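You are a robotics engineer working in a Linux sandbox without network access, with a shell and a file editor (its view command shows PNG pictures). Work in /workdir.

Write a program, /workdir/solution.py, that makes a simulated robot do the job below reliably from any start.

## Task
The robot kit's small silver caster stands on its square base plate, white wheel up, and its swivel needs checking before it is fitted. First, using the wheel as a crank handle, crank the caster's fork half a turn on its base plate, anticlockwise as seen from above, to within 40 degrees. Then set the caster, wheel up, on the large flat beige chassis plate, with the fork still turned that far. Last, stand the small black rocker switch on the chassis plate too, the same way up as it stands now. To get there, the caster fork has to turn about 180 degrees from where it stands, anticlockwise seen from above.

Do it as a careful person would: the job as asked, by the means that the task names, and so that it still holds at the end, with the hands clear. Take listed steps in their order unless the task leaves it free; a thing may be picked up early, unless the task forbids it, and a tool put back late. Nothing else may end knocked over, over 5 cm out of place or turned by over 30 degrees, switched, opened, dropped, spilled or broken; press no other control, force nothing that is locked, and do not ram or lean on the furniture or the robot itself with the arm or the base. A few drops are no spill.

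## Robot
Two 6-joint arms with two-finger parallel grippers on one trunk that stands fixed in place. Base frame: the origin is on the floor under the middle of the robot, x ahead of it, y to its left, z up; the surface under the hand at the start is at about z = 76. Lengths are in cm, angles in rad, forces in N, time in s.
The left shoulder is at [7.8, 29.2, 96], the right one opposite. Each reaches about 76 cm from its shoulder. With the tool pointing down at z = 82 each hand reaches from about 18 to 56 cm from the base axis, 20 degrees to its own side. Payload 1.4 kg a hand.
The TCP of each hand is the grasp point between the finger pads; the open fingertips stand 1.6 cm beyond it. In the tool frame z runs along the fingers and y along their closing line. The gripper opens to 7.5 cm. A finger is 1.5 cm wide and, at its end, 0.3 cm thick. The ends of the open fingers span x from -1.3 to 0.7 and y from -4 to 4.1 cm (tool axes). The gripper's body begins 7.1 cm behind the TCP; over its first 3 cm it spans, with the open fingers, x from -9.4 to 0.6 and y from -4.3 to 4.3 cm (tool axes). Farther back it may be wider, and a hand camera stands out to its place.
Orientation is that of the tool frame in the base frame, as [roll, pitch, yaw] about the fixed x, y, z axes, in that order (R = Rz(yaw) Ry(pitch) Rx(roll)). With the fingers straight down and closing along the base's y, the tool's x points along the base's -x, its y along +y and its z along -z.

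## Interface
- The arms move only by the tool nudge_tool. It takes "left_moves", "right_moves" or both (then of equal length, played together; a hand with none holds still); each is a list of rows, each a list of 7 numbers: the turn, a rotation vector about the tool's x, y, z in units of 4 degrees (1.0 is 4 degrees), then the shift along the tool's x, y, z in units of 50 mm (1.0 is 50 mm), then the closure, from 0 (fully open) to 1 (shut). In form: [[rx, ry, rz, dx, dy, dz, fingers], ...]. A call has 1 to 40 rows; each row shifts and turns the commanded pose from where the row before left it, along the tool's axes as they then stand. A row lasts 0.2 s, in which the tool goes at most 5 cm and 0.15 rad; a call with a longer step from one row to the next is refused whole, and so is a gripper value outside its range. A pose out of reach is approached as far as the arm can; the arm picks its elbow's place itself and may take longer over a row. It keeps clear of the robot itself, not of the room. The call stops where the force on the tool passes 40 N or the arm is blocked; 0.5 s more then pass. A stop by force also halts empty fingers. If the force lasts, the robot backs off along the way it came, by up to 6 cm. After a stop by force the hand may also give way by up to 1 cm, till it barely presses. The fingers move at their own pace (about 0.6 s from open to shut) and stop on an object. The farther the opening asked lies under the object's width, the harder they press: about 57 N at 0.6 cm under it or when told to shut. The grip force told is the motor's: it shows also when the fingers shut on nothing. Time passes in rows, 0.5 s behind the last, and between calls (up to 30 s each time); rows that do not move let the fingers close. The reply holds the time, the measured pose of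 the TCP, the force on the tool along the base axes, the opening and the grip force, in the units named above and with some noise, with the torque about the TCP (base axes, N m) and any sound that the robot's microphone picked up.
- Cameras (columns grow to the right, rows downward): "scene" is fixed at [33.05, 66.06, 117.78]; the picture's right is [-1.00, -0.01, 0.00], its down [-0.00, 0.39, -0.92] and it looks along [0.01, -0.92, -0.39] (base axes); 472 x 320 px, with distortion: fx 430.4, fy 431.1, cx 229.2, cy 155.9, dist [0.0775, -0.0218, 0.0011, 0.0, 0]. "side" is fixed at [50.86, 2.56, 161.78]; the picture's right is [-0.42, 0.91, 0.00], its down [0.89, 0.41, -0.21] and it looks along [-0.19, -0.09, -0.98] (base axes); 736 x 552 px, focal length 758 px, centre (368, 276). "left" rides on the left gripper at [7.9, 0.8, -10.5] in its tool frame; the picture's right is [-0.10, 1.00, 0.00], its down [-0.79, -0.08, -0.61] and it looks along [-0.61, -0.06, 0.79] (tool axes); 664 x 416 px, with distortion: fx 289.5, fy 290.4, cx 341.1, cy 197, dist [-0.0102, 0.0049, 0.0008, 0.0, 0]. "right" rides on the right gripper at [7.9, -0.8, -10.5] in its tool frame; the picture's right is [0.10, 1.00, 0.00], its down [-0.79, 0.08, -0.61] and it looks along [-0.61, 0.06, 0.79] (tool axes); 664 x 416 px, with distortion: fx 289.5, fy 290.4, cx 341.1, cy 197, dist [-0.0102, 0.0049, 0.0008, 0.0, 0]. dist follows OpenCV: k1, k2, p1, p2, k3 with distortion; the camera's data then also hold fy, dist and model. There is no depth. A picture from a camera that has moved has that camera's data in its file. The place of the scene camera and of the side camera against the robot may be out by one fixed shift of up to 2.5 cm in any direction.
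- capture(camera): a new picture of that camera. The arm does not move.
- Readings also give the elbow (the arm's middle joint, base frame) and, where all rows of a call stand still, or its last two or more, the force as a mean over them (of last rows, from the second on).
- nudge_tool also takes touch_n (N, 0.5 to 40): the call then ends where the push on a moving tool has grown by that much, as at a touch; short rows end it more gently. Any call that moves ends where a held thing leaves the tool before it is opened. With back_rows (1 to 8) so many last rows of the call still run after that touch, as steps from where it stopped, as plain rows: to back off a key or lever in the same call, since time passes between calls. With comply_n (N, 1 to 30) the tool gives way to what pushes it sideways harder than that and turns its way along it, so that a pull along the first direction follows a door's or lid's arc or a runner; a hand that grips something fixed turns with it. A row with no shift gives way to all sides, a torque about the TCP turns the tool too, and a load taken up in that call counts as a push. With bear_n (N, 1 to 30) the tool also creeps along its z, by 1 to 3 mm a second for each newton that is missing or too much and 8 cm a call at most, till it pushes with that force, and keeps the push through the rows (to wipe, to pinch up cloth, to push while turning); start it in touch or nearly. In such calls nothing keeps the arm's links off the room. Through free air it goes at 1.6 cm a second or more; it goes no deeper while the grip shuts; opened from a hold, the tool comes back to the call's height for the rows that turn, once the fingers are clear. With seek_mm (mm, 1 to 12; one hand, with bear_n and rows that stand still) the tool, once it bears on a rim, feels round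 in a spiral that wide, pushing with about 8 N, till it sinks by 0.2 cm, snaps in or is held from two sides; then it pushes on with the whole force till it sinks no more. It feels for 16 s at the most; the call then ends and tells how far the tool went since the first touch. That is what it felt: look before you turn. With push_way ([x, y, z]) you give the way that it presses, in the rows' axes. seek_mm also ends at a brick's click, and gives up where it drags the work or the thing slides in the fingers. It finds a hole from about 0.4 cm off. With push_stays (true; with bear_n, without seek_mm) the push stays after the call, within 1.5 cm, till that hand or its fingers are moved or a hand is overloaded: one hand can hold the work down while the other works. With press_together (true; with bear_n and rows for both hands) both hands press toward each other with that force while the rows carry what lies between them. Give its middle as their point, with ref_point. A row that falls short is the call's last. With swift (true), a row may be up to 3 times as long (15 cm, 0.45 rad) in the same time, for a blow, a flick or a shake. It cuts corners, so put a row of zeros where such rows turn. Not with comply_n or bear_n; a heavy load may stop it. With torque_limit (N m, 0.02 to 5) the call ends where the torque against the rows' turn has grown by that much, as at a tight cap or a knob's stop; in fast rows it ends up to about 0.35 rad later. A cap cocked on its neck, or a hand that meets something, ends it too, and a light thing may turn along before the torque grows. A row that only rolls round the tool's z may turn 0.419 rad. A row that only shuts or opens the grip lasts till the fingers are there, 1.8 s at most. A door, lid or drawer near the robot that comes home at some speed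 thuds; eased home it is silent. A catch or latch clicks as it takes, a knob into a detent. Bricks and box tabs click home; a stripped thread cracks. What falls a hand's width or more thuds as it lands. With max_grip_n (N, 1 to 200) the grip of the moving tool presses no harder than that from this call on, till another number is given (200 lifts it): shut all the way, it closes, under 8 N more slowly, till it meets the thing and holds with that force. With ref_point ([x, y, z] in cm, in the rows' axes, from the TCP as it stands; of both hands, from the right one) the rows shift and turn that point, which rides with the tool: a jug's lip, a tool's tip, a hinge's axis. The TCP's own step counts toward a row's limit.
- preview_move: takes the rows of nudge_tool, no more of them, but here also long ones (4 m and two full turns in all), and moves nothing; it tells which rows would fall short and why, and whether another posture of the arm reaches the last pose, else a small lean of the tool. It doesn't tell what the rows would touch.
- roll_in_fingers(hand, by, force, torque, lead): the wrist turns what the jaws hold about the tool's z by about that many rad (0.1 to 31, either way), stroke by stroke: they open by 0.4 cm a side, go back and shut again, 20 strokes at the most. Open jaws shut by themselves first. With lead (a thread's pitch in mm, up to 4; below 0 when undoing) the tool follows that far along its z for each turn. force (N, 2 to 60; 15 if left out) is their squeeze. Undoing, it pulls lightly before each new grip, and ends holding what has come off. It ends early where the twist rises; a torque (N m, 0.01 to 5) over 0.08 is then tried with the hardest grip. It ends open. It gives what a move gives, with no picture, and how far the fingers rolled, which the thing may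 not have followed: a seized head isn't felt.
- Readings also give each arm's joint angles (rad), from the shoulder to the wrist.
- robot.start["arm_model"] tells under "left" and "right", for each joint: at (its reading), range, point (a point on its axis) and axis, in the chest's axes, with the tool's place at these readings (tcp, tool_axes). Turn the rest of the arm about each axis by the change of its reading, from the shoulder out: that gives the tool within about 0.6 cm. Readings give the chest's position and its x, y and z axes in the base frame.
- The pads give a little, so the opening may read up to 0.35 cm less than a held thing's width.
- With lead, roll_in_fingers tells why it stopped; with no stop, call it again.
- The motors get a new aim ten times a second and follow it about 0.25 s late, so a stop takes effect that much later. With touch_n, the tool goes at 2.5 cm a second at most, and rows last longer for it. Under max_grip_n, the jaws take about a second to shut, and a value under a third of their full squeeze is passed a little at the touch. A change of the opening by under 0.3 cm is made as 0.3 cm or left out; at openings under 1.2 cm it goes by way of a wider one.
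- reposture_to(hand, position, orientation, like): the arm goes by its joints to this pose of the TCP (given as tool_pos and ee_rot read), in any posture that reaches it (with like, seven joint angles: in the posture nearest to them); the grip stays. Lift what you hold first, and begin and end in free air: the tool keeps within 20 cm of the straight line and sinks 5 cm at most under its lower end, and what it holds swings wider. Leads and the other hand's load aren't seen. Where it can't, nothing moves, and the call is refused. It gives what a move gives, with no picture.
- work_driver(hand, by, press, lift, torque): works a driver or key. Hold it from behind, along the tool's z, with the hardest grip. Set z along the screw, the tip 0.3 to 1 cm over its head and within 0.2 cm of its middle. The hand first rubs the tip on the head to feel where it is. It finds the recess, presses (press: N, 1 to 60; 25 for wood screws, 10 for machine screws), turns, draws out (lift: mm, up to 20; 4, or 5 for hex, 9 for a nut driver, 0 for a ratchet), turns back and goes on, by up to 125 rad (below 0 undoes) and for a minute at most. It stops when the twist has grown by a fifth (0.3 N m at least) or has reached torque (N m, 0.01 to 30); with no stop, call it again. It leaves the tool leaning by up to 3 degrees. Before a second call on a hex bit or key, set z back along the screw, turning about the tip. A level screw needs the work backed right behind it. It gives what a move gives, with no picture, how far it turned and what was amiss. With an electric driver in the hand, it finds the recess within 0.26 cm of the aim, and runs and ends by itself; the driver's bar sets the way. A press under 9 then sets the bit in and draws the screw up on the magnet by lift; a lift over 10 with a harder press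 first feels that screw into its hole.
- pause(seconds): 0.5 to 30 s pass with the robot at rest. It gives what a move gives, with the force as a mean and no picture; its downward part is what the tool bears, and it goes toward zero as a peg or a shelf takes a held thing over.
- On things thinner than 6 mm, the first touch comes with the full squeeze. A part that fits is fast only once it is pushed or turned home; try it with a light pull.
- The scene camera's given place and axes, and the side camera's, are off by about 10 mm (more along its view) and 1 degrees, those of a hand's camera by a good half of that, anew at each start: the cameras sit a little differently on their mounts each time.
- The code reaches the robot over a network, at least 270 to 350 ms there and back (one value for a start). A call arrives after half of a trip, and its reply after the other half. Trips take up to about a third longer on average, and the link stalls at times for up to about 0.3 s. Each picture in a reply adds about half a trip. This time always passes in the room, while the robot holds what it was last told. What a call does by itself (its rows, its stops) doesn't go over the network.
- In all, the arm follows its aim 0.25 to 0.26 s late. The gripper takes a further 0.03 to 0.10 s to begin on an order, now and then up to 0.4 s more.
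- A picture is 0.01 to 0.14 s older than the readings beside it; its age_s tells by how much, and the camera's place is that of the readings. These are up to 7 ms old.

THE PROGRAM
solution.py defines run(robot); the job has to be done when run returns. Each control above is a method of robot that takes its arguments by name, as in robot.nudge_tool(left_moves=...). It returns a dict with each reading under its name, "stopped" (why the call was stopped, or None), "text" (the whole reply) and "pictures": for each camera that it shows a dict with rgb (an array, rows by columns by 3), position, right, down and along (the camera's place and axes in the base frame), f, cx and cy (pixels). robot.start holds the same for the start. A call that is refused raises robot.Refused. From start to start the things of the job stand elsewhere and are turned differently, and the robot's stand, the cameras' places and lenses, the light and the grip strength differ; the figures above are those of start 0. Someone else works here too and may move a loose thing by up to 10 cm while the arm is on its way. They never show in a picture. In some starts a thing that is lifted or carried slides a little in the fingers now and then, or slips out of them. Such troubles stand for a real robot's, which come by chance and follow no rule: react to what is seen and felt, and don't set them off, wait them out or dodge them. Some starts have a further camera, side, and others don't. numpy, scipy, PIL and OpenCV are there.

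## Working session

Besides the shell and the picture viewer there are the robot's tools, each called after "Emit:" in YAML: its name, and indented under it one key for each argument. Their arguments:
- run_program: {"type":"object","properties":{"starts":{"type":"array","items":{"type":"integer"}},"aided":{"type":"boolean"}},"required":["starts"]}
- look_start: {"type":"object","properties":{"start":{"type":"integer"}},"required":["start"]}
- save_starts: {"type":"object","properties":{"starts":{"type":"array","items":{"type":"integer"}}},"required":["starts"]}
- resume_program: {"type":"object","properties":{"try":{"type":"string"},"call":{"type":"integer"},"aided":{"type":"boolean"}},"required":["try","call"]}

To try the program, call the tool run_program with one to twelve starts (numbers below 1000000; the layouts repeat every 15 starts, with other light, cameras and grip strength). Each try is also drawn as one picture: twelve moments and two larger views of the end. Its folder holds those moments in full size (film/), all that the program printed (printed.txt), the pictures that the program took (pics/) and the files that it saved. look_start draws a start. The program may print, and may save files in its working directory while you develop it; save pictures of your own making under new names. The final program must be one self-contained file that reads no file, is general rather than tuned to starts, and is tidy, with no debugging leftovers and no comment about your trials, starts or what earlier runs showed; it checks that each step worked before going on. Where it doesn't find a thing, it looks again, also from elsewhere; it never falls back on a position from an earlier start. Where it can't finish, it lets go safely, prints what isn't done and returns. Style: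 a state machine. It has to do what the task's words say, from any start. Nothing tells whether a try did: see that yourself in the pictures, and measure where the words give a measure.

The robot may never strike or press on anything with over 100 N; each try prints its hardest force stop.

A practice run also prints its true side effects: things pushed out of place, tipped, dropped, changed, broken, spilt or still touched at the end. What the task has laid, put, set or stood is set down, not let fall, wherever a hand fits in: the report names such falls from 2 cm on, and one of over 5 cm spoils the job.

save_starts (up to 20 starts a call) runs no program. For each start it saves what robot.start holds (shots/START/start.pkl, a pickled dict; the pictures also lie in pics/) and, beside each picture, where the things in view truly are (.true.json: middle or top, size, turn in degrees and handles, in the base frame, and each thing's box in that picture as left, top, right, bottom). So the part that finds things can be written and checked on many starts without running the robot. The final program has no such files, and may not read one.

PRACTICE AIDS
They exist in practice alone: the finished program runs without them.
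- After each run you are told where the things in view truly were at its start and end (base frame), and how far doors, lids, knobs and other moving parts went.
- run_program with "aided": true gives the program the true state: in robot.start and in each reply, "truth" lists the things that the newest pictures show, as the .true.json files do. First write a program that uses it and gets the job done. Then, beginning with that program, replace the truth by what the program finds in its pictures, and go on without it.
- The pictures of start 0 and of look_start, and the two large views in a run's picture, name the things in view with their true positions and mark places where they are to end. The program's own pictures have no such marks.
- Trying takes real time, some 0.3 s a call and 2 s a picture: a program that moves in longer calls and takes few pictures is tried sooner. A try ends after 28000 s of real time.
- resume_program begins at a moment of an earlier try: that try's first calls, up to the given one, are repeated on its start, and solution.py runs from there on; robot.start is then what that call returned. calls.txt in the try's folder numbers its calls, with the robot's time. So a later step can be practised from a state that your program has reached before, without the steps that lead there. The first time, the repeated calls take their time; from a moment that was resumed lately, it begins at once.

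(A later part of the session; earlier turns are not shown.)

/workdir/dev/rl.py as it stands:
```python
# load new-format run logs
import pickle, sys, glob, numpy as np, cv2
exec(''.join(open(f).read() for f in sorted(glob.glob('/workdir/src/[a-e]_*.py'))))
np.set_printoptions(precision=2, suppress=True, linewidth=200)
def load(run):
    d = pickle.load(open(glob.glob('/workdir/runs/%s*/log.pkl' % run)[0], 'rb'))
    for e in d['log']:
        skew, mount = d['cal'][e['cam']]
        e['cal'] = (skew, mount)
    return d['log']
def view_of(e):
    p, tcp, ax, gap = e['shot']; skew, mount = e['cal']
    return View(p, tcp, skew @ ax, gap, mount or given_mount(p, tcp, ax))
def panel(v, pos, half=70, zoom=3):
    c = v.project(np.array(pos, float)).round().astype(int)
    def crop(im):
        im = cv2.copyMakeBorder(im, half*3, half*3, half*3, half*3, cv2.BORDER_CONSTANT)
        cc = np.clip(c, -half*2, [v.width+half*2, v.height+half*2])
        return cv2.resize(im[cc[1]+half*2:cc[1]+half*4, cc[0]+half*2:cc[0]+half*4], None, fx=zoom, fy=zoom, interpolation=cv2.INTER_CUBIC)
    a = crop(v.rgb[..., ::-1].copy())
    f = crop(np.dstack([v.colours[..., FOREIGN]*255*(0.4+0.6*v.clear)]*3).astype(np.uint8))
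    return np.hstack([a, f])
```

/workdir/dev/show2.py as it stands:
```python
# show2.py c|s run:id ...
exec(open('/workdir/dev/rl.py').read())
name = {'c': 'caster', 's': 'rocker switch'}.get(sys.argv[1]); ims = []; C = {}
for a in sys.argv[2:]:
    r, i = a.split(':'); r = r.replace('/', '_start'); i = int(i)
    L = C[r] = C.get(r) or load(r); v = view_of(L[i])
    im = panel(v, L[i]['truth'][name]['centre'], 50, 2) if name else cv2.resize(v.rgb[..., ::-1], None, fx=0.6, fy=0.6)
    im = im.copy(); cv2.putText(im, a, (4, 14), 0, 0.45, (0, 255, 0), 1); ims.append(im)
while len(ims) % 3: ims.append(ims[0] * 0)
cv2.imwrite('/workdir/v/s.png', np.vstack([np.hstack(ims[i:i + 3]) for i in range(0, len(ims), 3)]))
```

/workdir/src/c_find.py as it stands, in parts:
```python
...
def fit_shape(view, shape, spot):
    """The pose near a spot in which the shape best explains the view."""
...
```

```bash
cd /workdir; grep -v 'plate ' runs/013_start55/log.txt | cut -c1-150 | sed -n '1,14p;48,100p'
```

```text
[0] SURVEY
[20]    survey caster [46.02 21.8  75.94] [313.  59.] mis 0.04 switch [39.56  7.92 75.95] [30.] mis 0.05 (array([ 42.  , -14.25]), 109) [[0.0399999991
[20] MAKE_ROOM
[20]    grasp left caster turn 0 lean 5 width 1.9
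[25]    look 8 l z83.7 caster [45.75 21.76 76.06] [312.  59.] mis 0.03 swivel 0 | true  c[45.8, 21.8, 76.1] y-121 t0 r[40.0, 6.9, 76.7] y32 t0 f-0
[28]    look 9 l z81.2 caster [45.8  21.69 75.86] [312.  59.] mis 0.03 swivel -1 | true  c[45.8, 21.8, 76.1] y-121 t0 r[40.0, 6.9, 76.7] y32 t0 f-0
[33]    gripped [46.55 20.73 78.44] 1.89 | true  c[45.7, 21.7, 76.2] y-120 t1 r[40.0, 6.9, 76.7] y32 t0 f-1
[57]    look 10 l z83.2 caster [44.4  15.82 76.16] [315.  59.] mis 0.03 swivel 1 | true  c[44.5, 15.8, 76.1] y-120 t0 r[40.0, 6.9, 76.7] y32 t0 f1
[57] MAKE_ROOM
[57]    grasp left caster turn 0 lean 5 width 1.9
[60]    look 11 l z83.7 caster [44.45 15.91 76.12] [314.  59.] mis 0.03 swivel 1 | true  c[44.5, 15.8, 76.1] y-120 t0 r[40.0, 6.9, 76.7] y32 t0 f1
[64]    look 12 l z81.5 caster [44.45 15.87 76.  ] [315.  59.] mis 0.03 swivel 2 | true  c[44.5, 15.8, 76.1] y-120 t0 r[40.0, 6.9, 76.7] y32 t0 f1
[69]    gripped [45.34 14.99 78.42] 1.89 | true  c[44.5, 15.8, 76.2] y-121 t1 r[40.0, 6.9, 76.7] y32 t0 f2
[87]    look 13 l z84.7 caster [44.21 16.08 76.18] [318.  60.] mis 0.03 swivel 4 | true  c[44.3, 16.0, 76.1] y-120 t0 r[40.0, 6.9, 76.7] y32 t0 f4
[222] CARRY_CASTER
[222]    grasp left caster turn 180 lean 30 width 1.9
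[226]    look 29 l z83.7 caster [44.04 16.73 76.47] [130.  56.] mis 0.06 swivel 181 | true  c[44.3, 16.2, 76.1] y-126 t0 r[40.0, 6.9, 76.7] y32 t0 f17
[229]    look 30 l z81.4 caster [43.64 17.35 76.72] [134.  65.] mis 0.10 swivel 175 | true  c[44.3, 16.2, 76.1] y-126 t0 r[40.0, 6.9, 76.7] y32 t0 f17
[233]    look 31 l z81.9 caster [43.51 17.67 76.9 ] [136.  68.] mis 0.11 swivel 175 | true  c[44.3, 16.2, 76.1] y-126 t0 r[40.0, 6.9, 76.7] y32 t0 f17
[238]   setback: the fingers closed to 0.00 cm on the caster
[244] CARRY_CASTER
[244]    grasp left caster turn 180 lean 30 width 1.9
[247]    look 32 l z84.2 caster [43.91 16.54 76.8 ] [115.  60.] mis 0.07 swivel 162 | true  c[44.7, 15.6, 76.1] y-121 t0 r[40.0, 6.9, 76.7] y32 t0 f15
[250]    look 33 l z84.5 caster [44.75 15.82 76.06] [111.  57.] mis 0.03 swivel 160 | true  c[44.7, 15.6, 76.1] y-121 t0 r[40.0, 6.9, 76.7] y32 t0 f15
[254]    look 34 l z81.1 caster [44.69 15.57 76.07] [112.  58.] mis 0.04 swivel 161 | true  c[44.7, 15.6, 76.1] y-121 t0 r[40.0, 6.9, 76.7] y32 t0 f15
[261]    gripped [43.92 17.32 78.55] 1.87 | true  c[44.7, 15.5, 76.1] y-121 t1 r[40.0, 6.9, 76.7] y32 t0 f161
[264]   setback: the left arm stopped in row 2 (left hand): the held thing left the tool; the commanded pose is now the measured one
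[270] CARRY_CASTER
[270]    grasp left caster turn 180 lean 30 width 1.9
[274]    look 35 l z83.9 caster [44.41 16.09 76.03] [143.  58.] mis 0.03 swivel 190 | true  c[44.4, 15.9, 76.1] y-122 t0 r[40.0, 6.9, 76.7] y32 t0 f19
[278]    look 36 l z83.4 caster [43.12 16.57 76.97] [134. 144.] mis 0.08 swivel 190 | true  c[44.4, 15.9, 76.1] y-122 t0 r[40.0, 6.9, 76.7] y32 t0 f19
[281]    look 37 l z84.5 caster [43.99 16.45 76.44] [144.  58.] mis 0.08 swivel 192 | true  c[44.4, 15.9, 76.1] y-122 t0 r[40.0, 6.9, 76.7] y32 t0 f19
[285]    look 38 l z81.7 caster [42.85 16.77 76.91] [135.  57.] mis 0.07 swivel 184 | true  c[44.4, 15.9, 76.1] y-122 t0 r[40.0, 6.9, 76.7] y32 t0 f19
[291]    look 39 l z82.1 caster [43.67 16.63 76.55] [141.  58.] mis 0.12 swivel 190 | true  c[44.4, 15.9, 76.1] y-122 t0 r[40.0, 6.9, 76.7] y32 t0 f19
[295]    look 40 l z81.7 caster [43.11 16.73 76.82] [135.  56.] mis 0.08 swivel 185 | true  c[44.4, 15.9, 76.1] y-122 t0 r[40.0, 6.9, 76.7] y32 t0 f19
[303]   setback: the fingers closed to 0.00 cm on the caster
[309] CARRY_CASTER
[309]    grasp left caster turn 180 lean 30 width 1.9
[312]    look 41 l z84.4 caster [44.07 15.96 76.72] [137.  62.] mis 0.08 swivel 181 | true  c[44.8, 15.0, 76.1] y-118 t0 r[40.0, 6.9, 76.7] y32 t0 f18
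[316]    look 42 l z81.8 caster [44.18 15.53 76.45] [135.  63.] mis 0.11 swivel 178 | true  c[44.8, 15.0, 76.1] y-118 t0 r[40.0, 6.9, 76.7] y32 t0 f18
[318]    look 43 l z81.6 caster [43.97 15.94 76.68] [141.  73.] mis 0.11 swivel 174 | true  c[44.8, 15.0, 76.1] y-118 t0 r[40.0, 6.9, 76.7] y32 t0 f18
[322]    look 44 l z81.9 caster [43.8  15.68 76.67] [132.  61.] mis 0.09 swivel 177 | true  c[44.8, 15.0, 76.1] y-118 t0 r[40.0, 6.9, 76.7] y32 t0 f18
[328]   setback: the fingers closed to 0.00 cm on the caster
[334] CARRY_CASTER
[334]    grasp left caster turn 180 lean 30 width 1.9
[337]    look 45 l z84.3 caster [45.94 13.35 76.21] [63. 44.] mis 0.07 swivel 177 | true  c[46.2, 13.0, 76.1] y-132 t0 r[40.0, 6.9, 76.7] y32 t0 f124
[337]   setback: the caster has been moved
[337] CARRY_CASTER
[337]    grasp left caster turn 180 lean 25 width 1.9
[341]    look 46 l z83.7 caster [46.15 13.08 76.08] [64. 46.] mis 0.03 swivel 124 | true  c[46.2, 13.0, 76.1] y-132 t0 r[40.0, 6.9, 76.7] y32 t0 f124
[344]    look 47 l z81.3 caster [46.15 13.08 76.08] [64. 46.] mis 0.03 swivel 124 | true  c[39.4, 16.5, 76.1] y162 t0 r[40.0, 6.9, 76.7] y32 t0 f118
[344]   setback: the caster does not stand where it was
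[345] SURVEY
[364]    survey caster [39.47 16.42 76.08] [ -7. -19.] mis 0.03 switch [40.04  7.08 76.1 ] [30.] mis 0.04 (array([ 42.  , -14.25]), 109) [[0.029999999
[364] CRANK
[364]    grasp left caster turn -90 lean 0 width 2.4
[369]    look 56 l z84.1 caster [39.34 16.68 75.95] [-11. 162.] mis 0.03 swivel 113 | true  c[39.4, 16.5, 76.1] y162 t0 r[40.0, 6.9, 76.7] y32 t0 f118
[372]    look 57 l z81.6 caster [39.4  16.62 75.95] [-10. 162.] mis 0.03 swivel 114 | true  c[39.4, 16.5, 76.1] y162 t0 r[40.0, 6.9, 76.7] y32 t0 f118
[377]    gripped [40.85 16.45 79.02] 2.42 | true  c[39.4, 16.6, 76.1] y162 t0 r[40.0, 6.9, 76.7] y32 t0 f115
[386]    look 58 l z83.8 caster [39.31 16.66 75.96] [ 46. 162.] mis 0.03 swivel 170 | true  c[39.4, 16.6, 76.1] y162 t0 r[40.0, 6.9, 76.7] y32 t0 f173
[386]   the fork has turned 170 degrees
[386] CARRY_CASTER
[386]    grasp right caster turn 0 lean 30 width 1.9
[391]    look 59 r z83.6 caster [39.32 17.4  76.87] [ 51. 163.] mis 0.04 swivel 174 | true  c[39.4, 16.6, 76.1] y162 t0 r[40.0, 6.9, 76.7] y32 t0 f173
[398]    look 60 r z82.0 caster [39.43 17.52 76.9 ] [ 49. -17.] mis 0.05 swivel 173 | true  c[39.4, 16.6, 76.1] y162 t0 r[40.0, 6.9, 76.7] y32 t0 f173
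[407]    gripped [40.3  18.46 79.87] 1.82 | true  c[39.4, 16.5, 76.1] y161 t0 r[40.0, 6.9, 76.7] y32 t0 f175
[410]   setback: the right arm stopped in row 2 (right hand): the held thing left the tool; the commanded pose is now the measured one
```

```bash
cd /workdir; tail -22 runs/013_start58/log.txt | cut -c1-190; awk '$1>=235' runs/013_start58/moves.txt | sed 's/c\[.*\] y.* t. r/r/' | cut -c1-200
```

```text
[184]    plate 25 (array([ 51.  , -12.25]), 288) [0.66 0.88] | true ([50.4, -11.4], -72.0)
[184] CARRY_SWITCH
[184]    grasp left switch turn 0 lean 5 width 1.05
[188]    look 26 l z82.9 switch [42.19  9.06 75.77] [5.] mis 0.04  | true  c[51.0, -8.4, 76.4] y-106 t0 r[42.0, 9.4, 76.7] y7 t0 f183
[191]    look 27 l z80.3 switch [41.97  8.84 75.93] [4.] mis 0.03  | true  c[51.0, -8.4, 76.4] y-106 t0 r[42.0, 9.4, 76.7] y7 t0 f183
[196]    gripped [41.73  8.9  77.95] 1.0 | true  c[51.0, -8.4, 76.4] y-106 t0 r[42.1, 9.5, 76.7] y5 t0 f183
[217]    look 28 l z83.0 switch [41.38  1.82 75.97] [-3.] mis 0.09  | true  c[51.0, -8.4, 76.4] y-106 t0 r[41.4, 2.5, 76.7] y5 t81 f183
[217] CARRY_SWITCH
[217]    grasp right switch turn 0 lean 15 width 1.05
[222]    look 29 r z83.1 switch [41.18  2.57 76.18] [1.] mis 0.08  | true  c[51.0, -8.4, 76.4] y-106 t0 r[41.4, 2.5, 76.7] y5 t81 f183
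[226]    look 30 r z80.7 switch [41.12  2.65 76.2 ] [4.] mis 0.09  | true  c[51.0, -8.4, 76.4] y-106 t0 r[41.4, 2.5, 76.7] y5 t81 f183
[231]    gripped [40.89  2.68 78.36] 0.99 | true  c[51.0, -8.4, 76.4] y-106 t0 r[41.2, 2.6, 76.7] y2 t81 f183
[249]    plate 31 (array([ 50.5, -11.5]), 289) [0.57 0.77] | true ([50.4, -11.4], -72.0)
[252]    plate 32 (array([ 50.5 , -11.25]), 289) [0.6  0.81] | true ([50.4, -11.4], -72.0)
[271]    look 33 r z83.2 switch [ 52.2  -17.06  76.23] [1.] mis 0.17  | true  c[51.0, -8.4, 76.4] y-106 t0 r[52.2, -17.2, 77.0] y4 t81 f183
[271]    plate 33 (array([ 50.5 , -11.25]), 289) [0.68 0.88] | true ([50.4, -11.4], -72.0)
[271] CHECK
[273]    look 34 r z85.5 switch [ 52.05 -16.75  76.42] [-23.] mis 0.09  | true  c[51.0, -8.4, 76.4] y-106 t0 r[52.2, -17.2, 77.0] y4 t81 f183
[273]    plate 34 (array([ 50.25, -11.25]), 289) [0.43 0.5 ] | true ([50.4, -11.4], -72.0)
[275]    look 35 r z86.2 caster [50.99 -8.2  76.11] [150.  75.] mis 0.05 swivel 183 | true  c[51.0, -8.4, 76.4] y-106 t0 r[52.2, -17.2, 77.0] y4 t81 f183
[275]    plate 35 (array([ 50.5 , -11.25]), 289) [0.61 0.79] | true ([50.4, -11.4], -72.0)
[276] Done: the fork is turned by 183 degrees; both parts stand on the plate.
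235 376 r steer<carry pos [40.91  2.65 81.91] err [ 0.02  0.01 -0.16] lead [0.26 0.23 0.99] rot [-0.7  1.   0. ] F [-0.1  0.2 -2.1] gap 0.99  r[41.2, 2.5, 80.2] y-8 t83 f183  
236 378 r steer<carry pos [40.88  2.7  83.  ] err [-0.01  0.06  0.03] lead [0.25 0.23 1.1 ] rot [-0.7  1.   0.2] F [ 1.8  2.1 -2.6] gap 0.99  r[41.2, 2.5, 81.3] y-8 t83 f183  
237 379 r steer<hold_over pos [42.03  1.03 83.25] err [0.17 0.09 0.27] lead [0.25 0.18 1.08] rot [-0.7  0.7 -0.1] F [ 5.2  5.2 -0.7] gap 0.99  r[42.2, 1.0, 81.6] y-8 t83 f183  
238 380 r steer<hold_over pos [42.83 -0.77 83.12] err [-0.   -0.    0.13] lead [0.13 0.12 0.89] rot [-0.7  0.7 -0.1] F [ 3.1  2.2 -0.2] gap 0.99  r[43.0, -0.8, 81.5] y-8 t83 f183  
239 382 r steer<hold_over pos [43.87 -2.41 83.05] err [0.06 0.06 0.06] lead [0.13 0.12 0.8 ] rot [-0.6  0.7 -0. ] F [ 6.5  5.  -0.8] gap 0.99  r[44.1, -2.5, 81.4] y-7 t83 f183  
240 383 r steer<hold_over pos [44.73 -4.12 83.01] err [-0.05  0.05  0.01] lead [0.09 0.08 0.76] rot [-0.6  0.8 -0. ] F [ 7.1  4.7 -0.2] gap 0.99  r[44.9, -4.1, 81.4] y-7 t83 f183  
241 384 r steer<hold_over pos [45.7  -5.89 82.95] err [-0.05 -0.02 -0.06] lead [0.12 0.04 0.75] rot [-0.6  0.8 -0.1] F [ 2.9  1.7 -0.4] gap 0.99  r[45.9, -5.9, 81.4] y-7 t83 f183  
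242 386 r steer<hold_over pos [46.59 -7.6  82.96] err [-0.13 -0.03 -0.06] lead [0.16 0.06 0.8 ] rot [-0.6  1.   0. ] F [ 4.   2.1 -1.8] gap 0.99  r[46.8, -7.7, 81.4] y-8 t83 f183  
243 387 r steer<hold_over pos [47.55 -9.33 83.01] err [-0.15 -0.06 -0.02] lead [0.25 0.08 0.84] rot [-0.6  1.  -0.1] F [-1.6  0.  -1.7] gap 0.99  r[47.7, -9.3, 81.5] y-8 t83 f183  
244 388 r steer<hold_over pos [ 48.96 -10.87  83.57] err [0.29 0.11 0.53] lead [0.35 0.12 0.85] rot [-0.3  0.2 -0.2] F [-3.9 -0.9 -1.8] gap 0.99  r[49.1, -10.8, 82.1] y-3 t82 f183  
245 390 r steer<hold_over pos [ 49.76 -12.63  83.55] err [0.12 0.05 0.51] lead [0.15 0.04 0.48] rot [-0.1  0.1 -0.1] F [-2.4  0.4  0.3] gap 0.99  r[50.0, -12.6, 82.1] y-3 t82 f183  
246 391 r steer<hold_over pos [ 50.55 -14.37  83.47] err [-0.06  0.01  0.42] lead [0.07 0.01 0.12] rot [-0.1 -0.1 -0.1] F [-5.4 -2.4  0.1] gap 0.99  r[50.7, -14.3, 82.1] y-2 t82 f183  
247 392 r steer<hold_over pos [ 51.53 -16.04  83.06] err [-0.06  0.04 -0.  ] lead [ 0.11  0.   -0.17] rot [-0.1 -0.1 -0.1] F [-6.5 -1.4 -0.3] gap 0.99  r[51.7, -16.0, 81.7] y-2 t82 f183  
248 394 r steer<hold_over pos [ 52.77 -17.76  83.08] err [0.21 0.02 0.01] lead [ 0.15 -0.02 -0.17] rot [ 0.  -0.6 -0.1] F [-4.5 -0.6  0.4] gap 0.99  r[53.0, -17.6, 81.6] y-1 t82 f183  
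250 396 r steer<hold_over pos [ 52.36 -17.26  82.79] err [ 0.2  -0.26 -0.28] lead [ 0.   -0.04 -0.18] rot [-0.  -0.1  0.1] F [7.7 1.4 0.2] gap 0.99  r[52.6, -17.4, 81.3] y-1 t82 f183  
251 397 r steer<hold_over pos [ 52.23 -17.01  82.74] err [ 0.07 -0.01 -0.33] lead [-0.16  0.17  0.05] rot [-0.   0.   0.3] F [ 3.6  0.1 -0.1] gap 0.99  r[52.4, -17.1, 81.3] y-1 t83 f183  
253 400 r lower<carry pos [ 52.08 -17.    82.38] err [-0.08  0.   -0.09] lead [-0.2   0.17  0.05] rot [-0.   0.1  0.3] F [3.52 0.43 0.76] gap 0.99  r[52.3, -17.1, 80.9] y-1 t83 f183  
254 402 r lower<carry pos [ 52.23 -16.97  82.19] err [0.07 0.03 0.32] lead [-0.16  0.17  0.05] rot [ 0.1 -0.4  0.2] F [1.57 0.33 1.79] gap 0.99  r[52.5, -17.1, 80.8] y0 t82 f183  
255 403 r lower<carry pos [ 52.28 -16.93  81.91] err [0.12 0.07 0.64] lead [-0.19  0.16  0.05] rot [ 0.2 -0.7  0.2] F [ 0.14 -0.2   2.14] gap 0.99  r[52.5, -17.0, 80.5] y1 t82 f183  
256 405 r lower<carry pos [ 52.24 -16.93  81.31] err [0.08 0.07 0.64] lead [-0.26  0.12  0.05] rot [ 0.2 -0.7  0.2] F [ 0.12 -0.13  2.17] gap 0.99  r[52.5, -17.1, 79.9] y1 t82 f183  
257 407 r lower<carry pos [ 52.19 -16.96  80.76] err [0.03 0.04 0.69] lead [-0.3   0.09  0.05] rot [ 0.2 -0.7  0.2] F [0.5  0.22 1.88] gap 0.99  r[52.4, -17.1, 79.3] y1 t82 f183  
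258 409 r lower<carry pos [ 52.21 -16.95  80.15] err [0.05 0.05 0.68] lead [-0.32  0.07  0.05] rot [ 0.2 -0.7  0.2] F [-0.68 -0.1   1.9 ] gap 0.99  r[52.4, -17.1, 78.8] y1 t82 f183  
259 411 r lower<carry pos [ 52.11 -16.97  79.51] err [-0.05  0.03  0.64] lead [-0.34  0.04  0.05] rot [ 0.2 -0.4  0.2] F [0.29 0.23 1.83] gap 0.99  r[52.3, -17.1, 78.1] y1 t82 f183  
260 412 r lower<carry pos [ 52.11 -16.97  79.16] err [-0.05  0.03  0.64] lead [-0.34  0.04  0.05] rot [ 0.2 -0.6  0.2] F [ 0.33 -0.28  1.94] gap 0.99  r[52.4, -17.1, 77.8] y1 t82 f183  
261 414 r lower<carry pos [ 52.1  -16.98  78.75] err [-0.06  0.02  0.58] lead [-0.34  0.04  0.05] rot [ 0.2 -0.6  0.2] F [-1.01 -0.37  2.  ] gap 0.99  r[52.3, -17.1, 77.3] y1 t82 f183  
262 416 r lower<carry pos [ 52.11 -17.    78.42] err [-0.05  0.    0.6 ] lead [-0.34  0.04  0.05] rot [ 0.1 -0.4  0.2] F [-0.64 -0.56  1.71] gap 0.99  r[52.3, -17.1, 77.0] y1 t82 f183  
263 418 r lower<carry pos [ 52.11 -16.98  78.4 ] err [-0.05  0.02  0.93] lead [-0.34  0.04  0.05] rot [ 0.1 -0.4  0.2] F [-0.34 -0.26  3.58] gap 0.99  r[52.3, -17.1, 77.0] y1 t82 f183  
264 419 r lower<carry pos [ 52.12 -17.01  78.38] err [-0.04 -0.01  1.26] lead [-0.34  0.04  0.05] rot [ 0.1 -0.4  0.2] F [-0.52 -0.43  4.97] gap 0.99  r[52.3, -17.1, 77.0] y1 t82 f183  
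265 421 r relax<let_go pos [ 52.17 -17.02  78.58] err [ 0.05 -0.01  0.2 ] lead [0. 0. 0.] rot [ 0.1 -0.4  0.2] F [-5.7 -1.4  0.3] gap 0.99  r[52.4, -17.1, 77.2] y1 t82 f183  
266 422 r fingers<let_go pos [ 52.19 -17.04  78.6 ] err [ 0.07 -0.03  0.22] lead [0. 0. 0.] rot [ 0.1 -0.4  0.1] F [ 0.63  0.29 -0.33] gap 3.58  r[52.2, -17.2, 77.0] y4 t81 f183  
267 424 r steer<let_go pos [ 51.9  -17.08  78.62] err [-0.01 -0.06 -0.56] lead [-0.05  0.02 -0.15] rot [-0.   0.2  0.2] F [3.6 1.5 0. ] gap 3.58  r[52.2, -17.2, 77.0] y4 t81 f183  
268 425 r steer<let_go pos [ 51.52 -17.14  79.23] err [-0.17 -0.1  -0.75] lead [-0.04  0.06  0.24] rot [-0.2  0.8  0.3] F [ 6.4  1.  -2.2] gap 3.58  r[52.2, -17.2, 77.0] y4 t81 f183  
269 426 r steer<let_go pos [ 51.27 -17.17  80.33] err [-0.21 -0.12 -0.45] lead [0.08 0.13 0.76] rot [-0.4  1.2  0.3] F [ 4.4  0.9 -3.3] gap 3.58  r[52.2, -17.2, 77.0] y4 t81 f183  
270 428 r steer<let_go pos [ 50.85 -17.16  83.18] err [ 0.01 -0.06  0.  ] lead [0.22 0.21 1.08] rot [-0.3  1.2  0.3] F [-5.2 -0.7 -2.6] gap 3.58  r[52.2, -17.2, 77.0] y4 t81 f183  
272 434 r travel<check pos [ 52.   -17.05  85.52] err [-0.2   0.01  0.29] lead [0. 0. 0.] rot [-0.3  0.2  0.5] F [-9.8 -1.2 -0.9] gap 3.58  r[52.2, -17.2, 77.0] y4 t81 f183  
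274 440 r travel<check pos [50.88 -9.09 86.18] err [ 0.07 -0.04  0.26] lead [0. 0. 0.] rot [ 0.  -0.3 -0.4] F [-5.5 -2.5  0.3] gap 3.58  r[52.2, -17.2, 77.0] y4 t81 f183  
276 446 r travel<park pos [ 32.11 -39.93  95.55] err [ 0.11  0.07 -0.45] lead [0. 0. 0.] rot [0.2 0.6 0.1] F [ 1.4  0.4 -0.7] gap 3.58  r[52.2, -17.2, 77.0] y4 t81 f183  
```

```bash
cd /workdir; awk '$1>=194 && $1<=216' runs/013_start58/moves.txt | sed 's/c\[.*\] y.* t. r/r/' | cut -c1-200; echo; awk '$1>=259 && $1<=265 || $1>=405 && $1<=411' runs/013_start55/moves.txt | sed 's/ r\[.*\] y.* t. f/ f/' | cut -c1-230;  python dev/show2.py c 013/55:29 013/55:30 013/55:31 013/55:34 013/55:38 013/55:60 011/52:15 013/57:8 013/57:9 013/57:18 013/57:29 013/57:38; grep -v 'plate ' runs/013_start57/log.txt | cut -c1-150 | head -24
```

```text
194 314 l steer<grasp pos [41.88  8.85 78.29] err [-0.01  0.02  0.07] lead [-0.41  0.11 -0.43] rot [-0.3 -1.1  0.6] F [-0.7  0.8  1.6] gap 3.29  r[42.0, 9.4, 76.7] y7 t0 f183  
195 317 l fingers<grasp pos [41.73  8.91 77.96] err [-0.16  0.08 -0.26] lead [-0.41  0.11 -0.43] rot [-0.  -0.6  0.5] F [-1.85  1.24  0.71] gap 1.0  r[42.1, 9.5, 76.7] y5 t0 f183  
196 318 l grasp<grasp pos [41.73  8.9  77.95] err [-0.16  0.07 -0.27] lead [-0.41  0.11 -0.43] rot [-0.  -0.6  0.5] F [-1.81  1.36  0.51] gap 1.0  r[42.1, 9.5, 76.7] y5 t0 f183  
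197 319 l steer<carry pos [41.57  8.98 78.32] err [-0.32  0.15 -0.57] lead [-0.3   0.07 -0.24] rot [0.3 0.  0.4] F [-3.1  2.4 -0.8] gap 1.0  r[41.9, 9.6, 77.1] y5 t0 f183  
198 320 l steer<carry pos [41.52  8.98 78.87] err [-0.37  0.15 -0.69] lead [-0.08 -0.03  0.15] rot [0.7 0.8 0.4] F [ 0.2 -0.4 -1.5] gap 1.0  r[41.8, 9.6, 77.6] y5 t1 f183  
199 322 l steer<carry pos [41.87  8.86 79.93] err [-0.02  0.03 -0.29] lead [ 0.18 -0.14  0.63] rot [0.7 0.7 0.4] F [-0.2  0.3 -1.9] gap 1.0  r[42.1, 9.4, 78.6] y5 t1 f183  
200 323 l steer<hold_over pos [41.52  7.19 80.61] err [0.12 0.07 0.37] lead [ 0.2  -0.16  0.84] rot [ 0.3  0.3 -0.1] F [-0.4  0.1 -1.7] gap 1.0  r[41.8, 7.8, 79.3] y4 t1 f183  
201 324 l steer<hold_over pos [41.21  5.14 81.12] err [ 0.3  -0.27  0.86] lead [ 0.11 -0.2   0.58] rot [-0.4 -0.6 -0.1] F [-4.7  4.3  0.1] gap 1.0  r[41.6, 5.7, 79.7] y4 t2 f183  
202 325 l steer<hold_over pos [40.42  3.68 80.41] err [ 0.01 -0.02  0.13] lead [-0.1  -0.01 -0.02] rot [-0.3 -0.  -0.1] F [-5.1  3.9  0.1] gap 1.0  r[40.8, 4.3, 78.9] y4 t2 f183  
203 327 l steer<hold_over pos [40.01  1.86 80.46] err [ 0.09 -0.13  0.16] lead [-0.11  0.01 -0.11] rot [-0.6 -0.3  0. ] F [ 1.6 -0.4  0.2] gap 1.0  r[40.4, 2.6, 78.9] y5 t2 f183  
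204 329 l lower<carry pos [40.16  1.76 80.13] err [ 0.24 -0.23  0.43] lead [-0.15  0.07 -0.11] rot [-0.8 -0.6  0.2] F [-1.1   1.37  1.67] gap 1.0  r[40.6, 2.4, 78.6] y5 t2 f183  
205 330 l lower<carry pos [40.    1.88 79.53] err [ 0.08 -0.11  0.43] lead [-0.27  0.19 -0.11] rot [-0.8 -0.6  0.2] F [ 0.55 -0.4   1.68] gap 1.0  r[40.4, 2.5, 78.0] y5 t2 f183  
206 332 l lower<carry pos [39.95  1.91 78.99] err [ 0.03 -0.08  0.49] lead [-0.31  0.25 -0.11] rot [-0.8 -0.6  0.2] F [0.4  0.13 1.94] gap 1.0  r[40.4, 2.6, 77.5] y5 t2 f183  
207 334 l lower<carry pos [39.96  1.87 78.62] err [ 0.04 -0.12  0.47] lead [-0.31  0.25 -0.11] rot [-0.8 -0.6  0.2] F [0.17 0.02 1.84] gap 1.0  r[40.4, 2.5, 77.1] y5 t2 f183  
208 336 l lower<carry pos [39.99  1.83 78.24] err [ 0.07 -0.16  0.44] lead [-0.31  0.25 -0.11] rot [-0.8 -0.6  0.2] F [ 0.25 -0.02  2.52] gap 1.0  r[40.4, 2.5, 76.7] y5 t2 f183  
209 337 l lower<carry pos [40.    1.86 78.22] err [ 0.08 -0.13  0.77] lead [-0.31  0.25 -0.11] rot [-0.8 -0.6  0.2] F [ 0.86 -0.7   3.8 ] gap 1.0  r[40.4, 2.5, 76.7] y5 t2 f183  
210 339 l lower<carry pos [39.99  1.84 78.2 ] err [ 0.07 -0.15  1.1 ] lead [-0.31  0.25 -0.11] rot [-0.8 -0.6  0.2] F [-0.41  0.98  5.01] gap 1.0  r[40.4, 2.5, 76.7] y5 t2 f183  
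211 340 l relax<let_go pos [40.14  1.72 78.46] err [ 0.15 -0.12  0.26] lead [0. 0. 0.] rot [-0.6 -0.3  0.1] F [-4.1  4.4  0.1] gap 1.0  r[40.6, 2.4, 76.9] y5 t2 f183  
212 342 l fingers<let_go pos [40.15  1.71 78.45] err [ 0.16 -0.13  0.25] lead [0. 0. 0.] rot [-0.6 -0.3  0.1] F [-3.17  2.73  0.65] gap 3.6  r[41.4, 2.5, 76.7] y5 t81 f183  
213 343 l steer<let_go pos [39.98  1.79 78.51] err [ 0.06 -0.04 -0.49] lead [-0.11  0.09 -0.17] rot [-0.4 -0.   0.2] F [ 1.3 -0.2 -0.5] gap 3.6  r[41.4, 2.5, 76.7] y5 t81 f183  
214 344 l steer<let_go pos [39.58  2.09 78.96] err [-0.27  0.26 -0.84] lead [-0.15  0.12  0.17] rot [0.3 0.8 0.2] F [ 3.  -1.8 -2.1] gap 3.6  r[41.4, 2.5, 76.7] y5 t81 f183  
215 345 l steer<let_go pos [39.53  1.91 80.4 ] err [-0.25  0.09 -0.2 ] lead [ 0.04 -0.06  0.76] rot [0.3 0.8 0.1] F [-0.8  0.5 -1.5] gap 3.6  r[41.4, 2.5, 76.7] y5 t81 f183  
216 347 l steer<let_go pos [39.65  1.72 83.  ] err [ 0.08 -0.09 -0.  ] lead [ 0.21 -0.12  0.9 ] rot [0.3 0.8 0.1] F [-0.4  1.2 -1.7] gap 3.6  r[41.4, 2.5, 76.7] y5 t81 f183  

259 405 l steer<grasp pos [43.97 17.28 78.67] err [-0.   -0.05 -0.09] lead [-0.51 -0.13 -0.56] rot [-0.4 -0.3 -0.3] F [ 2.8 -0.3  0.8] gap 4.1  c[44.7, 15.6, 76.1] y-121 t0 f159  
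260 408 l fingers<grasp pos [43.92 17.31 78.55] err [-0.05 -0.02 -0.21] lead [-0.51 -0.13 -0.56] rot [-0.4 -0.3 -0.1] F [-0.31  0.5   1.33] gap 1.87  c[44.7, 15.5, 76.1] y-121 t1 f161  
261 409 l grasp<grasp pos [43.92 17.32 78.55] err [-0.05 -0.01 -0.21] lead [-0.51 -0.13 -0.56] rot [-0.4 -0.3 -0.1] F [-0.81  0.06  1.81] gap 1.87  c[44.7, 15.5, 76.1] y-121 t1 f161  
262 411 l steer<carry pos [43.61 17.45 78.66] err [-0.36  0.12 -1.09] lead [-0.48 -0.12 -0.41] rot [-0.   0.5 -0.1] F [ 3.4 -0.6 -2.7] gap 1.87  c[44.3, 15.7, 76.2] y-124 t1 f164  
263 412 l steer<carry pos [43.59 17.45 80.35] err [-0.38  0.12 -0.38] lead [-0.22 -0.2   0.35] rot [ 0.1  1.  -0.1] F [ 3.3  0.7 -2.7] gap 1.6  c[44.2, 15.9, 76.1] y-125 t1 f164  
264 414 l steer<carry pos [43.95 17.47 81.53] err [-0.02  0.14 -0.18] lead [ 0.05 -0.29  0.61] rot [ 0.1  1.2 -0.1] F [ 0.5  0.2 -0.7] gap 0.1  c[44.4, 15.9, 76.1] y-122 t0 f192 stopped in row 2 (left hand): the held thing left th
265 415 l relax<let_go pos [43.95 17.52 81.33] err [ 0.    0.05 -0.2 ] lead [0. 0. 0.] rot [-0.   0.5  0. ] F [ 1.2  0.6 -0.7] gap 0.1  c[44.4, 15.9, 76.1] y-122 t0 f192  
405 645 r steer<grasp pos [40.14 18.39 79.74] err [-0.    0.03  0.15] lead [-0.03 -0.13  0.24] rot [-0.2 -0.   0.4] F [ -8.  -11.7   0.6] gap 4.1  c[39.4, 16.6, 76.1] y162 t0 f173  
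406 647 r fingers<grasp pos [40.3  18.46 79.87] err [0.16 0.1  0.28] lead [-0.03 -0.13  0.24] rot [ 0.3 -0.1  0.1] F [-1.47 -1.53  0.19] gap 1.84  c[39.4, 16.5, 76.1] y161 t0 f175  
407 649 r grasp<grasp pos [40.3  18.46 79.87] err [0.16 0.1  0.28] lead [-0.03 -0.13  0.24] rot [ 0.3 -0.1  0.1] F [1.19 2.53 0.57] gap 1.82  c[39.4, 16.5, 76.1] y161 t0 f175  
408 650 r steer<carry pos [40.26 18.5  79.93] err [ 0.12  0.14 -0.64] lead [-0.14 -0.2   0.05] rot [ 0.3 -0.1  0.2] F [ 4.7  7.2 -2.1] gap 1.82  c[39.4, 16.5, 76.1] y161 t0 f175  
409 651 r steer<carry pos [39.77 17.77 80.26] err [-0.37 -0.59 -1.3 ] lead [-0.22 -0.3   0.5 ] rot [-1.4  1.   0.2] F [-2.1 -3.1 -2.3] gap 1.82  c[38.8, 15.7, 76.5] y161 t2 f175  
410 653 r steer<carry pos [40.32 18.64 83.43] err [0.18 0.28 0.89] lead [0.05 0.11 1.4 ] rot [-0.1 -0.2  0.2] F [6.6 9.4 1.1] gap 0.0  c[40.2, 17.9, 76.1] y167 t0 f169 stopped in row 2 (right hand): the held thing left the tool; t
411 654 r relax<let_go pos [40.18 18.47 83.03] err [-0.14 -0.17 -0.4 ] lead [0. 0. 0.] rot [-0.4  0.1 -0. ] F [ 0.1 -0.4 -0.5] gap 0.0  c[40.2, 17.9, 76.1] y167 t0 f169  
[0] SURVEY
[20]    survey caster [65.35  5.57 76.12] [156.  90.] mis 0.10 switch [44.1  -2.71 75.36] [96.] mis 0.04 (array([57., -8.]), 276) [[0.2000000029802322
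[20] MAKE_ROOM
[20]    grasp left caster turn 180 lean 40 width 1.9
[25]    look 8 l z83.7 caster [65.42  5.9  75.59] [156.  90.] mis 0.11 swivel 0 | true  c[66.0, 5.7, 76.1] y88 t0 r[44.0, -3.2, 76.7] y-89 t0 f-0
[32]    look 9 l z80.7 caster [65.42  5.9  75.59] [156.  90.] mis 0.11 swivel 0 | true  c[66.0, 5.7, 76.1] y88 t0 r[44.0, -3.2, 76.7] y-89 t0 f-0
[32]   setback: the caster does not stand where it was
[33] SURVEY
[52]    survey caster [65.12  5.8  75.79] [157.  17.] mis 0.09 switch [43.9  -3.2  75.72] [93.] mis 0.06 (array([56.75, -7.75]), 275) [[0.310000002384
[52] MAKE_ROOM
[52]    grasp left caster turn 180 lean 40 width 1.9
[57]    look 18 l z83.6 caster [65.3   5.9  75.65] [153.  91.] mis 0.12 swivel -5 | true  c[66.0, 5.7, 76.1] y88 t0 r[44.0, -3.2, 76.7] y-89 t0 f-0
[60]    look 19 l z80.8 caster [65.49  6.18 75.6 ] [154.  91.] mis 0.17 swivel -5 | true  c[66.0, 5.7, 76.1] y88 t0 r[44.0, -3.2, 76.7] y-89 t0 f-0
[66]    gripped [63.82  7.01 78.13] 1.86 | true  c[66.2, 5.4, 76.2] y81 t2 r[44.0, -3.2, 76.7] y-89 t0 f-0
[75]   setback: the left arm stopped in row 2 (left hand): the force on the tool passed its limit at 40 N (the readings are from after the stop); the 
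[90] MAKE_ROOM
[90]    grasp left caster turn 180 lean 40 width 1.9
[94]    look 20 l z83.2 caster [65.49  6.18 75.6 ] [154.  91.] mis 0.17 swivel -5 | true  c[57.1, 8.9, 76.1] y111 t0 r[44.0, -3.2, 76.7] y-89 t0 f64
[94]   setback: the caster does not stand where it was
[94] SURVEY
[113]    survey caster [56.53  9.03 75.75] [256. 112.] mis 0.03 switch [43.94 -2.97 75.46] [93.] mis 0.04 (array([57.  , -8.25]), 273) [[0.02999999932
[113] MAKE_ROOM
[113]    grasp right caster turn 180 lean 45 width 1.9
[117]    look 29 r z83.3 caster [55.59  6.99 77.06] [264. 111.] mis 0.19 swivel -5 | true  c[57.1, 8.9, 76.1] y111 t0 r[44.0, -3.2, 76.7] y-89 t0 f64
```

View /workdir/v/s.png

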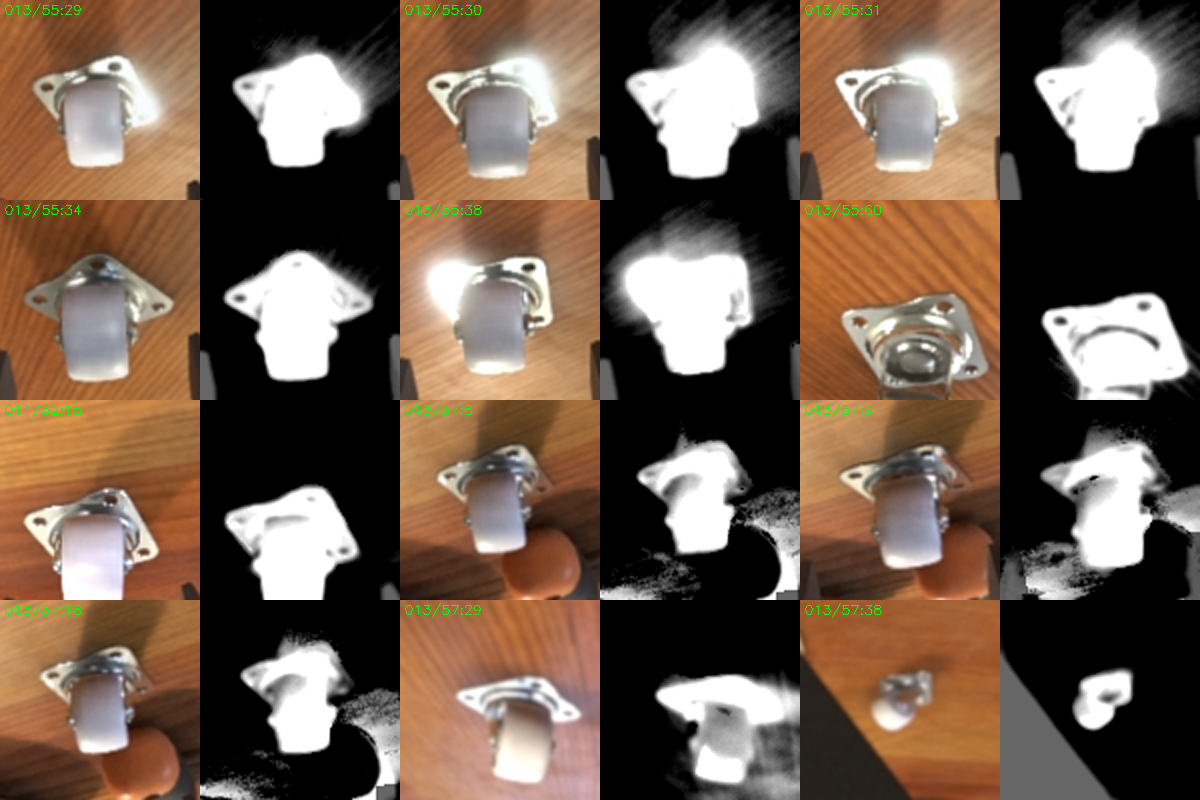

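```bash
cd /workdir; awk '$1>=64 && $1<=90' runs/013_start57/moves.txt | sed 's/ r\[.*\] y.* t. f/ f/' | cut -c1-200; python - <<'E'
exec(open('/workdir/dev/rl.py').read())
ims=[]
for r,i in (('013_start58',28),('013_start58',30),('013_start58',31),('013_start58',34),('011_start49',25),('011_start51',26),('013_start59',-3),('013_start53',-3)):
    L=load(r); v=view_of(L[i]); s=fit_shape(v,Switch,np.array(L[i]['truth']['rocker switch']['centre'])-(0,0,.7))
    p=panel(v,s.pos+(0,0,.8),32,5)[:, :320]
    ims.append((255*(p/255.)**0.6).astype(np.uint8))
cv2.imwrite('/workdir/v/s.png',np.vstack([np.hstack(ims[:4]),np.hstack(ims[4:])]))
print(L[0]['truth']['rocker switch'], L[0]['truth']['rocker'])
E
```

```text
64 162 l steer<grasp pos [63.71  7.01 78.33] err [ 0.02 -0.06  0.11] lead [-0.09  0.31 -0.56] rot [-0.2 -0.3 -0.5] F [-10.3   4.3   0.6] gap 4.1  c[66.0, 5.7, 76.1] y88 t0 f-0  
65 165 l fingers<grasp pos [63.73  7.08 78.15] err [ 0.04  0.01 -0.07] lead [-0.09  0.31 -0.56] rot [-0.1 -0.3 -0.1] F [-3.72  1.15  0.69] gap 1.86  c[66.0, 5.5, 76.2] y84 t2 f-3  
66 166 l grasp<grasp pos [63.82  7.01 78.13] err [ 0.13 -0.06 -0.09] lead [-0.09  0.31 -0.56] rot [-0.4 -0.5 -0.2] F [ 3.68 -1.67  0.29] gap 1.86  c[66.2, 5.4, 76.2] y81 t2 f-0  
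67 167 l steer<carry pos [63.83  7.04 78.14] err [ 0.14 -0.03 -0.74] lead [-0.18  0.35 -0.5 ] rot [-0.4 -0.5 -0.2] F [ 0.9 -1.1 -1.5] gap 1.86  c[66.2, 5.4, 76.2] y81 t2 f-0  
68 168 l steer<carry pos [63.18  7.22 78.41] err [-0.51  0.15 -1.14] lead [-0.28  0.37  0.02] rot [ 0.2  0.9 -0.2] F [-2.3  1.1 -2.5] gap 1.86  c[65.5, 5.7, 76.3] y84 t1 f-3  
69 169 l steer<carry pos [63.31  7.31 79.44] err [-0.38  0.24 -0.78] lead [0.08 0.27 0.81] rot [ 0.4  1.6 -0.2] F [-2.1  0.1 -2.6] gap 1.86  c[65.5, 5.7, 77.3] y84 t1 f-3  
70 170 l steer<carry pos [63.9   7.02 81.01] err [ 0.21 -0.05  0.79] lead [0.38 0.08 1.43] rot [ 0.1  0.8 -0.2] F [-1.2  0.2 -0.5] gap 1.86  c[66.2, 5.5, 79.0] y84 t1 f-3  
71 171 l steer<carry pos [63.83  7.08 80.68] err [0.14 0.01 0.46] lead [0.21 0.12 0.8 ] rot [ 0.1  0.8 -0.2] F [-2.8  1.9  0.8] gap 1.86  c[66.1, 5.5, 78.6] y84 t1 f-3  
72 173 l steer<hold_over pos [61.8   7.99 79.68] err [-0.26 -0.06 -0.57] lead [0.11 0.11 0.47] rot [ 0.4  1.4 -0.1] F [ 2.6 -1.6 -1.6] gap 1.86  c[64.0, 6.4, 77.6] y84 t1 f-3  
73 175 l steer<hold_over pos [60.37  9.07 80.15] err [-0.07  0.03 -0.13] lead [0.3  0.15 0.87] rot [0.6 1.4 0.1] F [ 5.9 -3.4 -0.9] gap 1.86  c[62.6, 7.5, 78.1] y85 t1 f-3  
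74 176 l steer<hold_over pos [58.81  9.88 80.33] err [-0.   -0.14  0.01] lead [0.34 0.13 0.96] rot [0.6 1.5 0.1] F [ 6.5 -3.8 -2.3] gap 1.86  c[61.1, 8.3, 78.3] y85 t1 f-3  
75 178 l steer<hold_over pos [57.74 10.75 80.97] err [ 0.55 -0.26  0.62] lead [0.35 0.23 0.95] rot [0.5 0.3 0.4] F [-0.7  0.3  0.9] gap 1.9  c[58.0, 10.2, 76.1] y101 t0 f30 stopped in row 2 (left hand
76 180 l lower<get_clear pos [57.74 10.76 80.71] err [0.   0.01 0.34] lead [0. 0. 0.] rot [ 0.1 -0.1 -0.1] F [-1.18  0.17  1.18] gap 0.0  c[58.0, 10.2, 76.1] y101 t0 f30  
77 181 l lower<get_clear pos [57.74 10.73 80.25] err [ 0.   -0.02  0.48] lead [ 0. -0.  0.] rot [ 0.1 -0.1 -0.1] F [-0.48  0.09  2.62] gap 0.0  c[58.0, 10.2, 76.1] y101 t0 f30  
78 183 l lower<get_clear pos [57.68 10.78 79.78] err [-0.06  0.03  0.36] lead [ 0. -0.  0.] rot [ 0.2 -0.  -0.1] F [ 0.43 -0.39  2.06] gap 0.0  c[58.0, 10.2, 76.1] y101 t0 f30  
79 185 l lower<get_clear pos [57.67 10.73 79.44] err [-0.07 -0.02  0.37] lead [ 0. -0.  0.] rot [ 0.2  0.1 -0.1] F [-0.19 -0.13  1.95] gap 0.0  c[58.0, 10.2, 76.1] y101 t0 f30  
80 186 l lower<get_clear pos [57.65 10.78 78.92] err [-0.09  0.03  0.2 ] lead [ 0. -0.  0.] rot [ 0.3  0.3 -0.1] F [-0.77 -0.06  1.65] gap 0.0  c[57.7, 10.1, 76.1] y101 t0 f37  
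81 188 l lower<get_clear pos [57.74 10.71 78.71] err [ 0.   -0.04  0.34] lead [ 0. -0.  0.] rot [ 0.2 -0.  -0. ] F [ 0.43 -0.11  2.18] gap 0.0  c[57.7, 10.1, 76.1] y100 t0 f43  
82 189 l lower<get_clear pos [57.79 10.73 78.44] err [ 0.05 -0.02  0.42] lead [ 0. -0.  0.] rot [ 0.2 -0.  -0. ] F [-1.38  0.41  2.22] gap 0.0  c[57.7, 10.1, 76.1] y101 t0 f52  
83 191 l lower<get_clear pos [57.8  10.68 77.99] err [ 0.06 -0.07  0.32] lead [ 0. -0.  0.] rot [ 0.2 -0.  -0. ] F [-0.64  0.07  2.23] gap 0.0  c[57.7, 10.0, 76.1] y101 t0 f63  
84 192 l relax<let_go pos [57.82 10.7  78.01] err [0.02 0.02 0.02] lead [0. 0. 0.] rot [ 0.2 -0.  -0. ] F [ 1.3 -0.8  1.3] gap 0.0  c[57.7, 10.0, 76.1] y101 t0 f63  
85 193 l fingers<let_go pos [57.77 10.67 77.97] err [-0.03 -0.01 -0.02] lead [0. 0. 0.] rot [ 0.2  0.1 -0. ] F [-3.16  1.23  0.6 ] gap 2.58  c[57.3, 8.8, 76.1] y110 t0 f63  
86 194 l steer<let_go pos [57.17 10.95 77.87] err [-0.04 -0.02 -0.92] lead [0.02 0.01 0.01] rot [ 0.4  0.8 -0. ] F [ 5.1 -1.8 -2.3] gap 2.58  c[57.1, 8.9, 76.1] y111 t0 f64  
87 196 l steer<let_go pos [56.67 11.23 79.37] err [ 0.06 -0.02 -0.22] lead [0.05 0.02 0.66] rot [ 0.4  0.8 -0. ] F [ 7.4 -2.4 -2.3] gap 2.58  c[57.1, 8.9, 76.1] y111 t0 f64  
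88 197 l steer<let_go pos [56.11 11.48 80.4 ] err [ 0.09 -0.06  0.01] lead [0.01 0.04 0.81] rot [ 0.4  0.7 -0. ] F [ 4.3 -2.4 -1.9] gap 2.58  c[57.1, 8.9, 76.1] y111 t0 f64  
89 198 l steer<let_go pos [55.15 11.9  81.74] err [ 0.02 -0.07  0.15] lead [-0.05  0.08  0.8 ] rot [0.3 0.6 0.1] F [ 5.2 -2.5 -1.3] gap 2.58  c[57.1, 8.9, 76.1] y111 t0 f64  
90 199 l steer<let_go pos [54.31 12.49 82.81] err [0.07 0.09 0.02] lead [-0.07  0.13  0.7 ] rot [0.4 0.7 0.2] F [ 5.2 -3.1 -1.6] gap 2.58  c[57.1, 8.9, 76.1] y111 t0 f64  
{'name': 'rocker switch', 'centre': [51.6, 1.2, 76.7], 'size': [1.6, 1.1, 1.4], 'yaw': 110.0, 'tilt': 0, 'foot_top_z': [76.0, 77.4]} {'name': 'rocker', 'centre': [51.6, 1.2, 77.5], 'moves': 'turns', 'axis': [-0.94, -0.35, 0.0], 'pivot': [51.6, 1.2, 77.4], 'now': 11.0, 'shut_open': [11.0, -11.0]}
```

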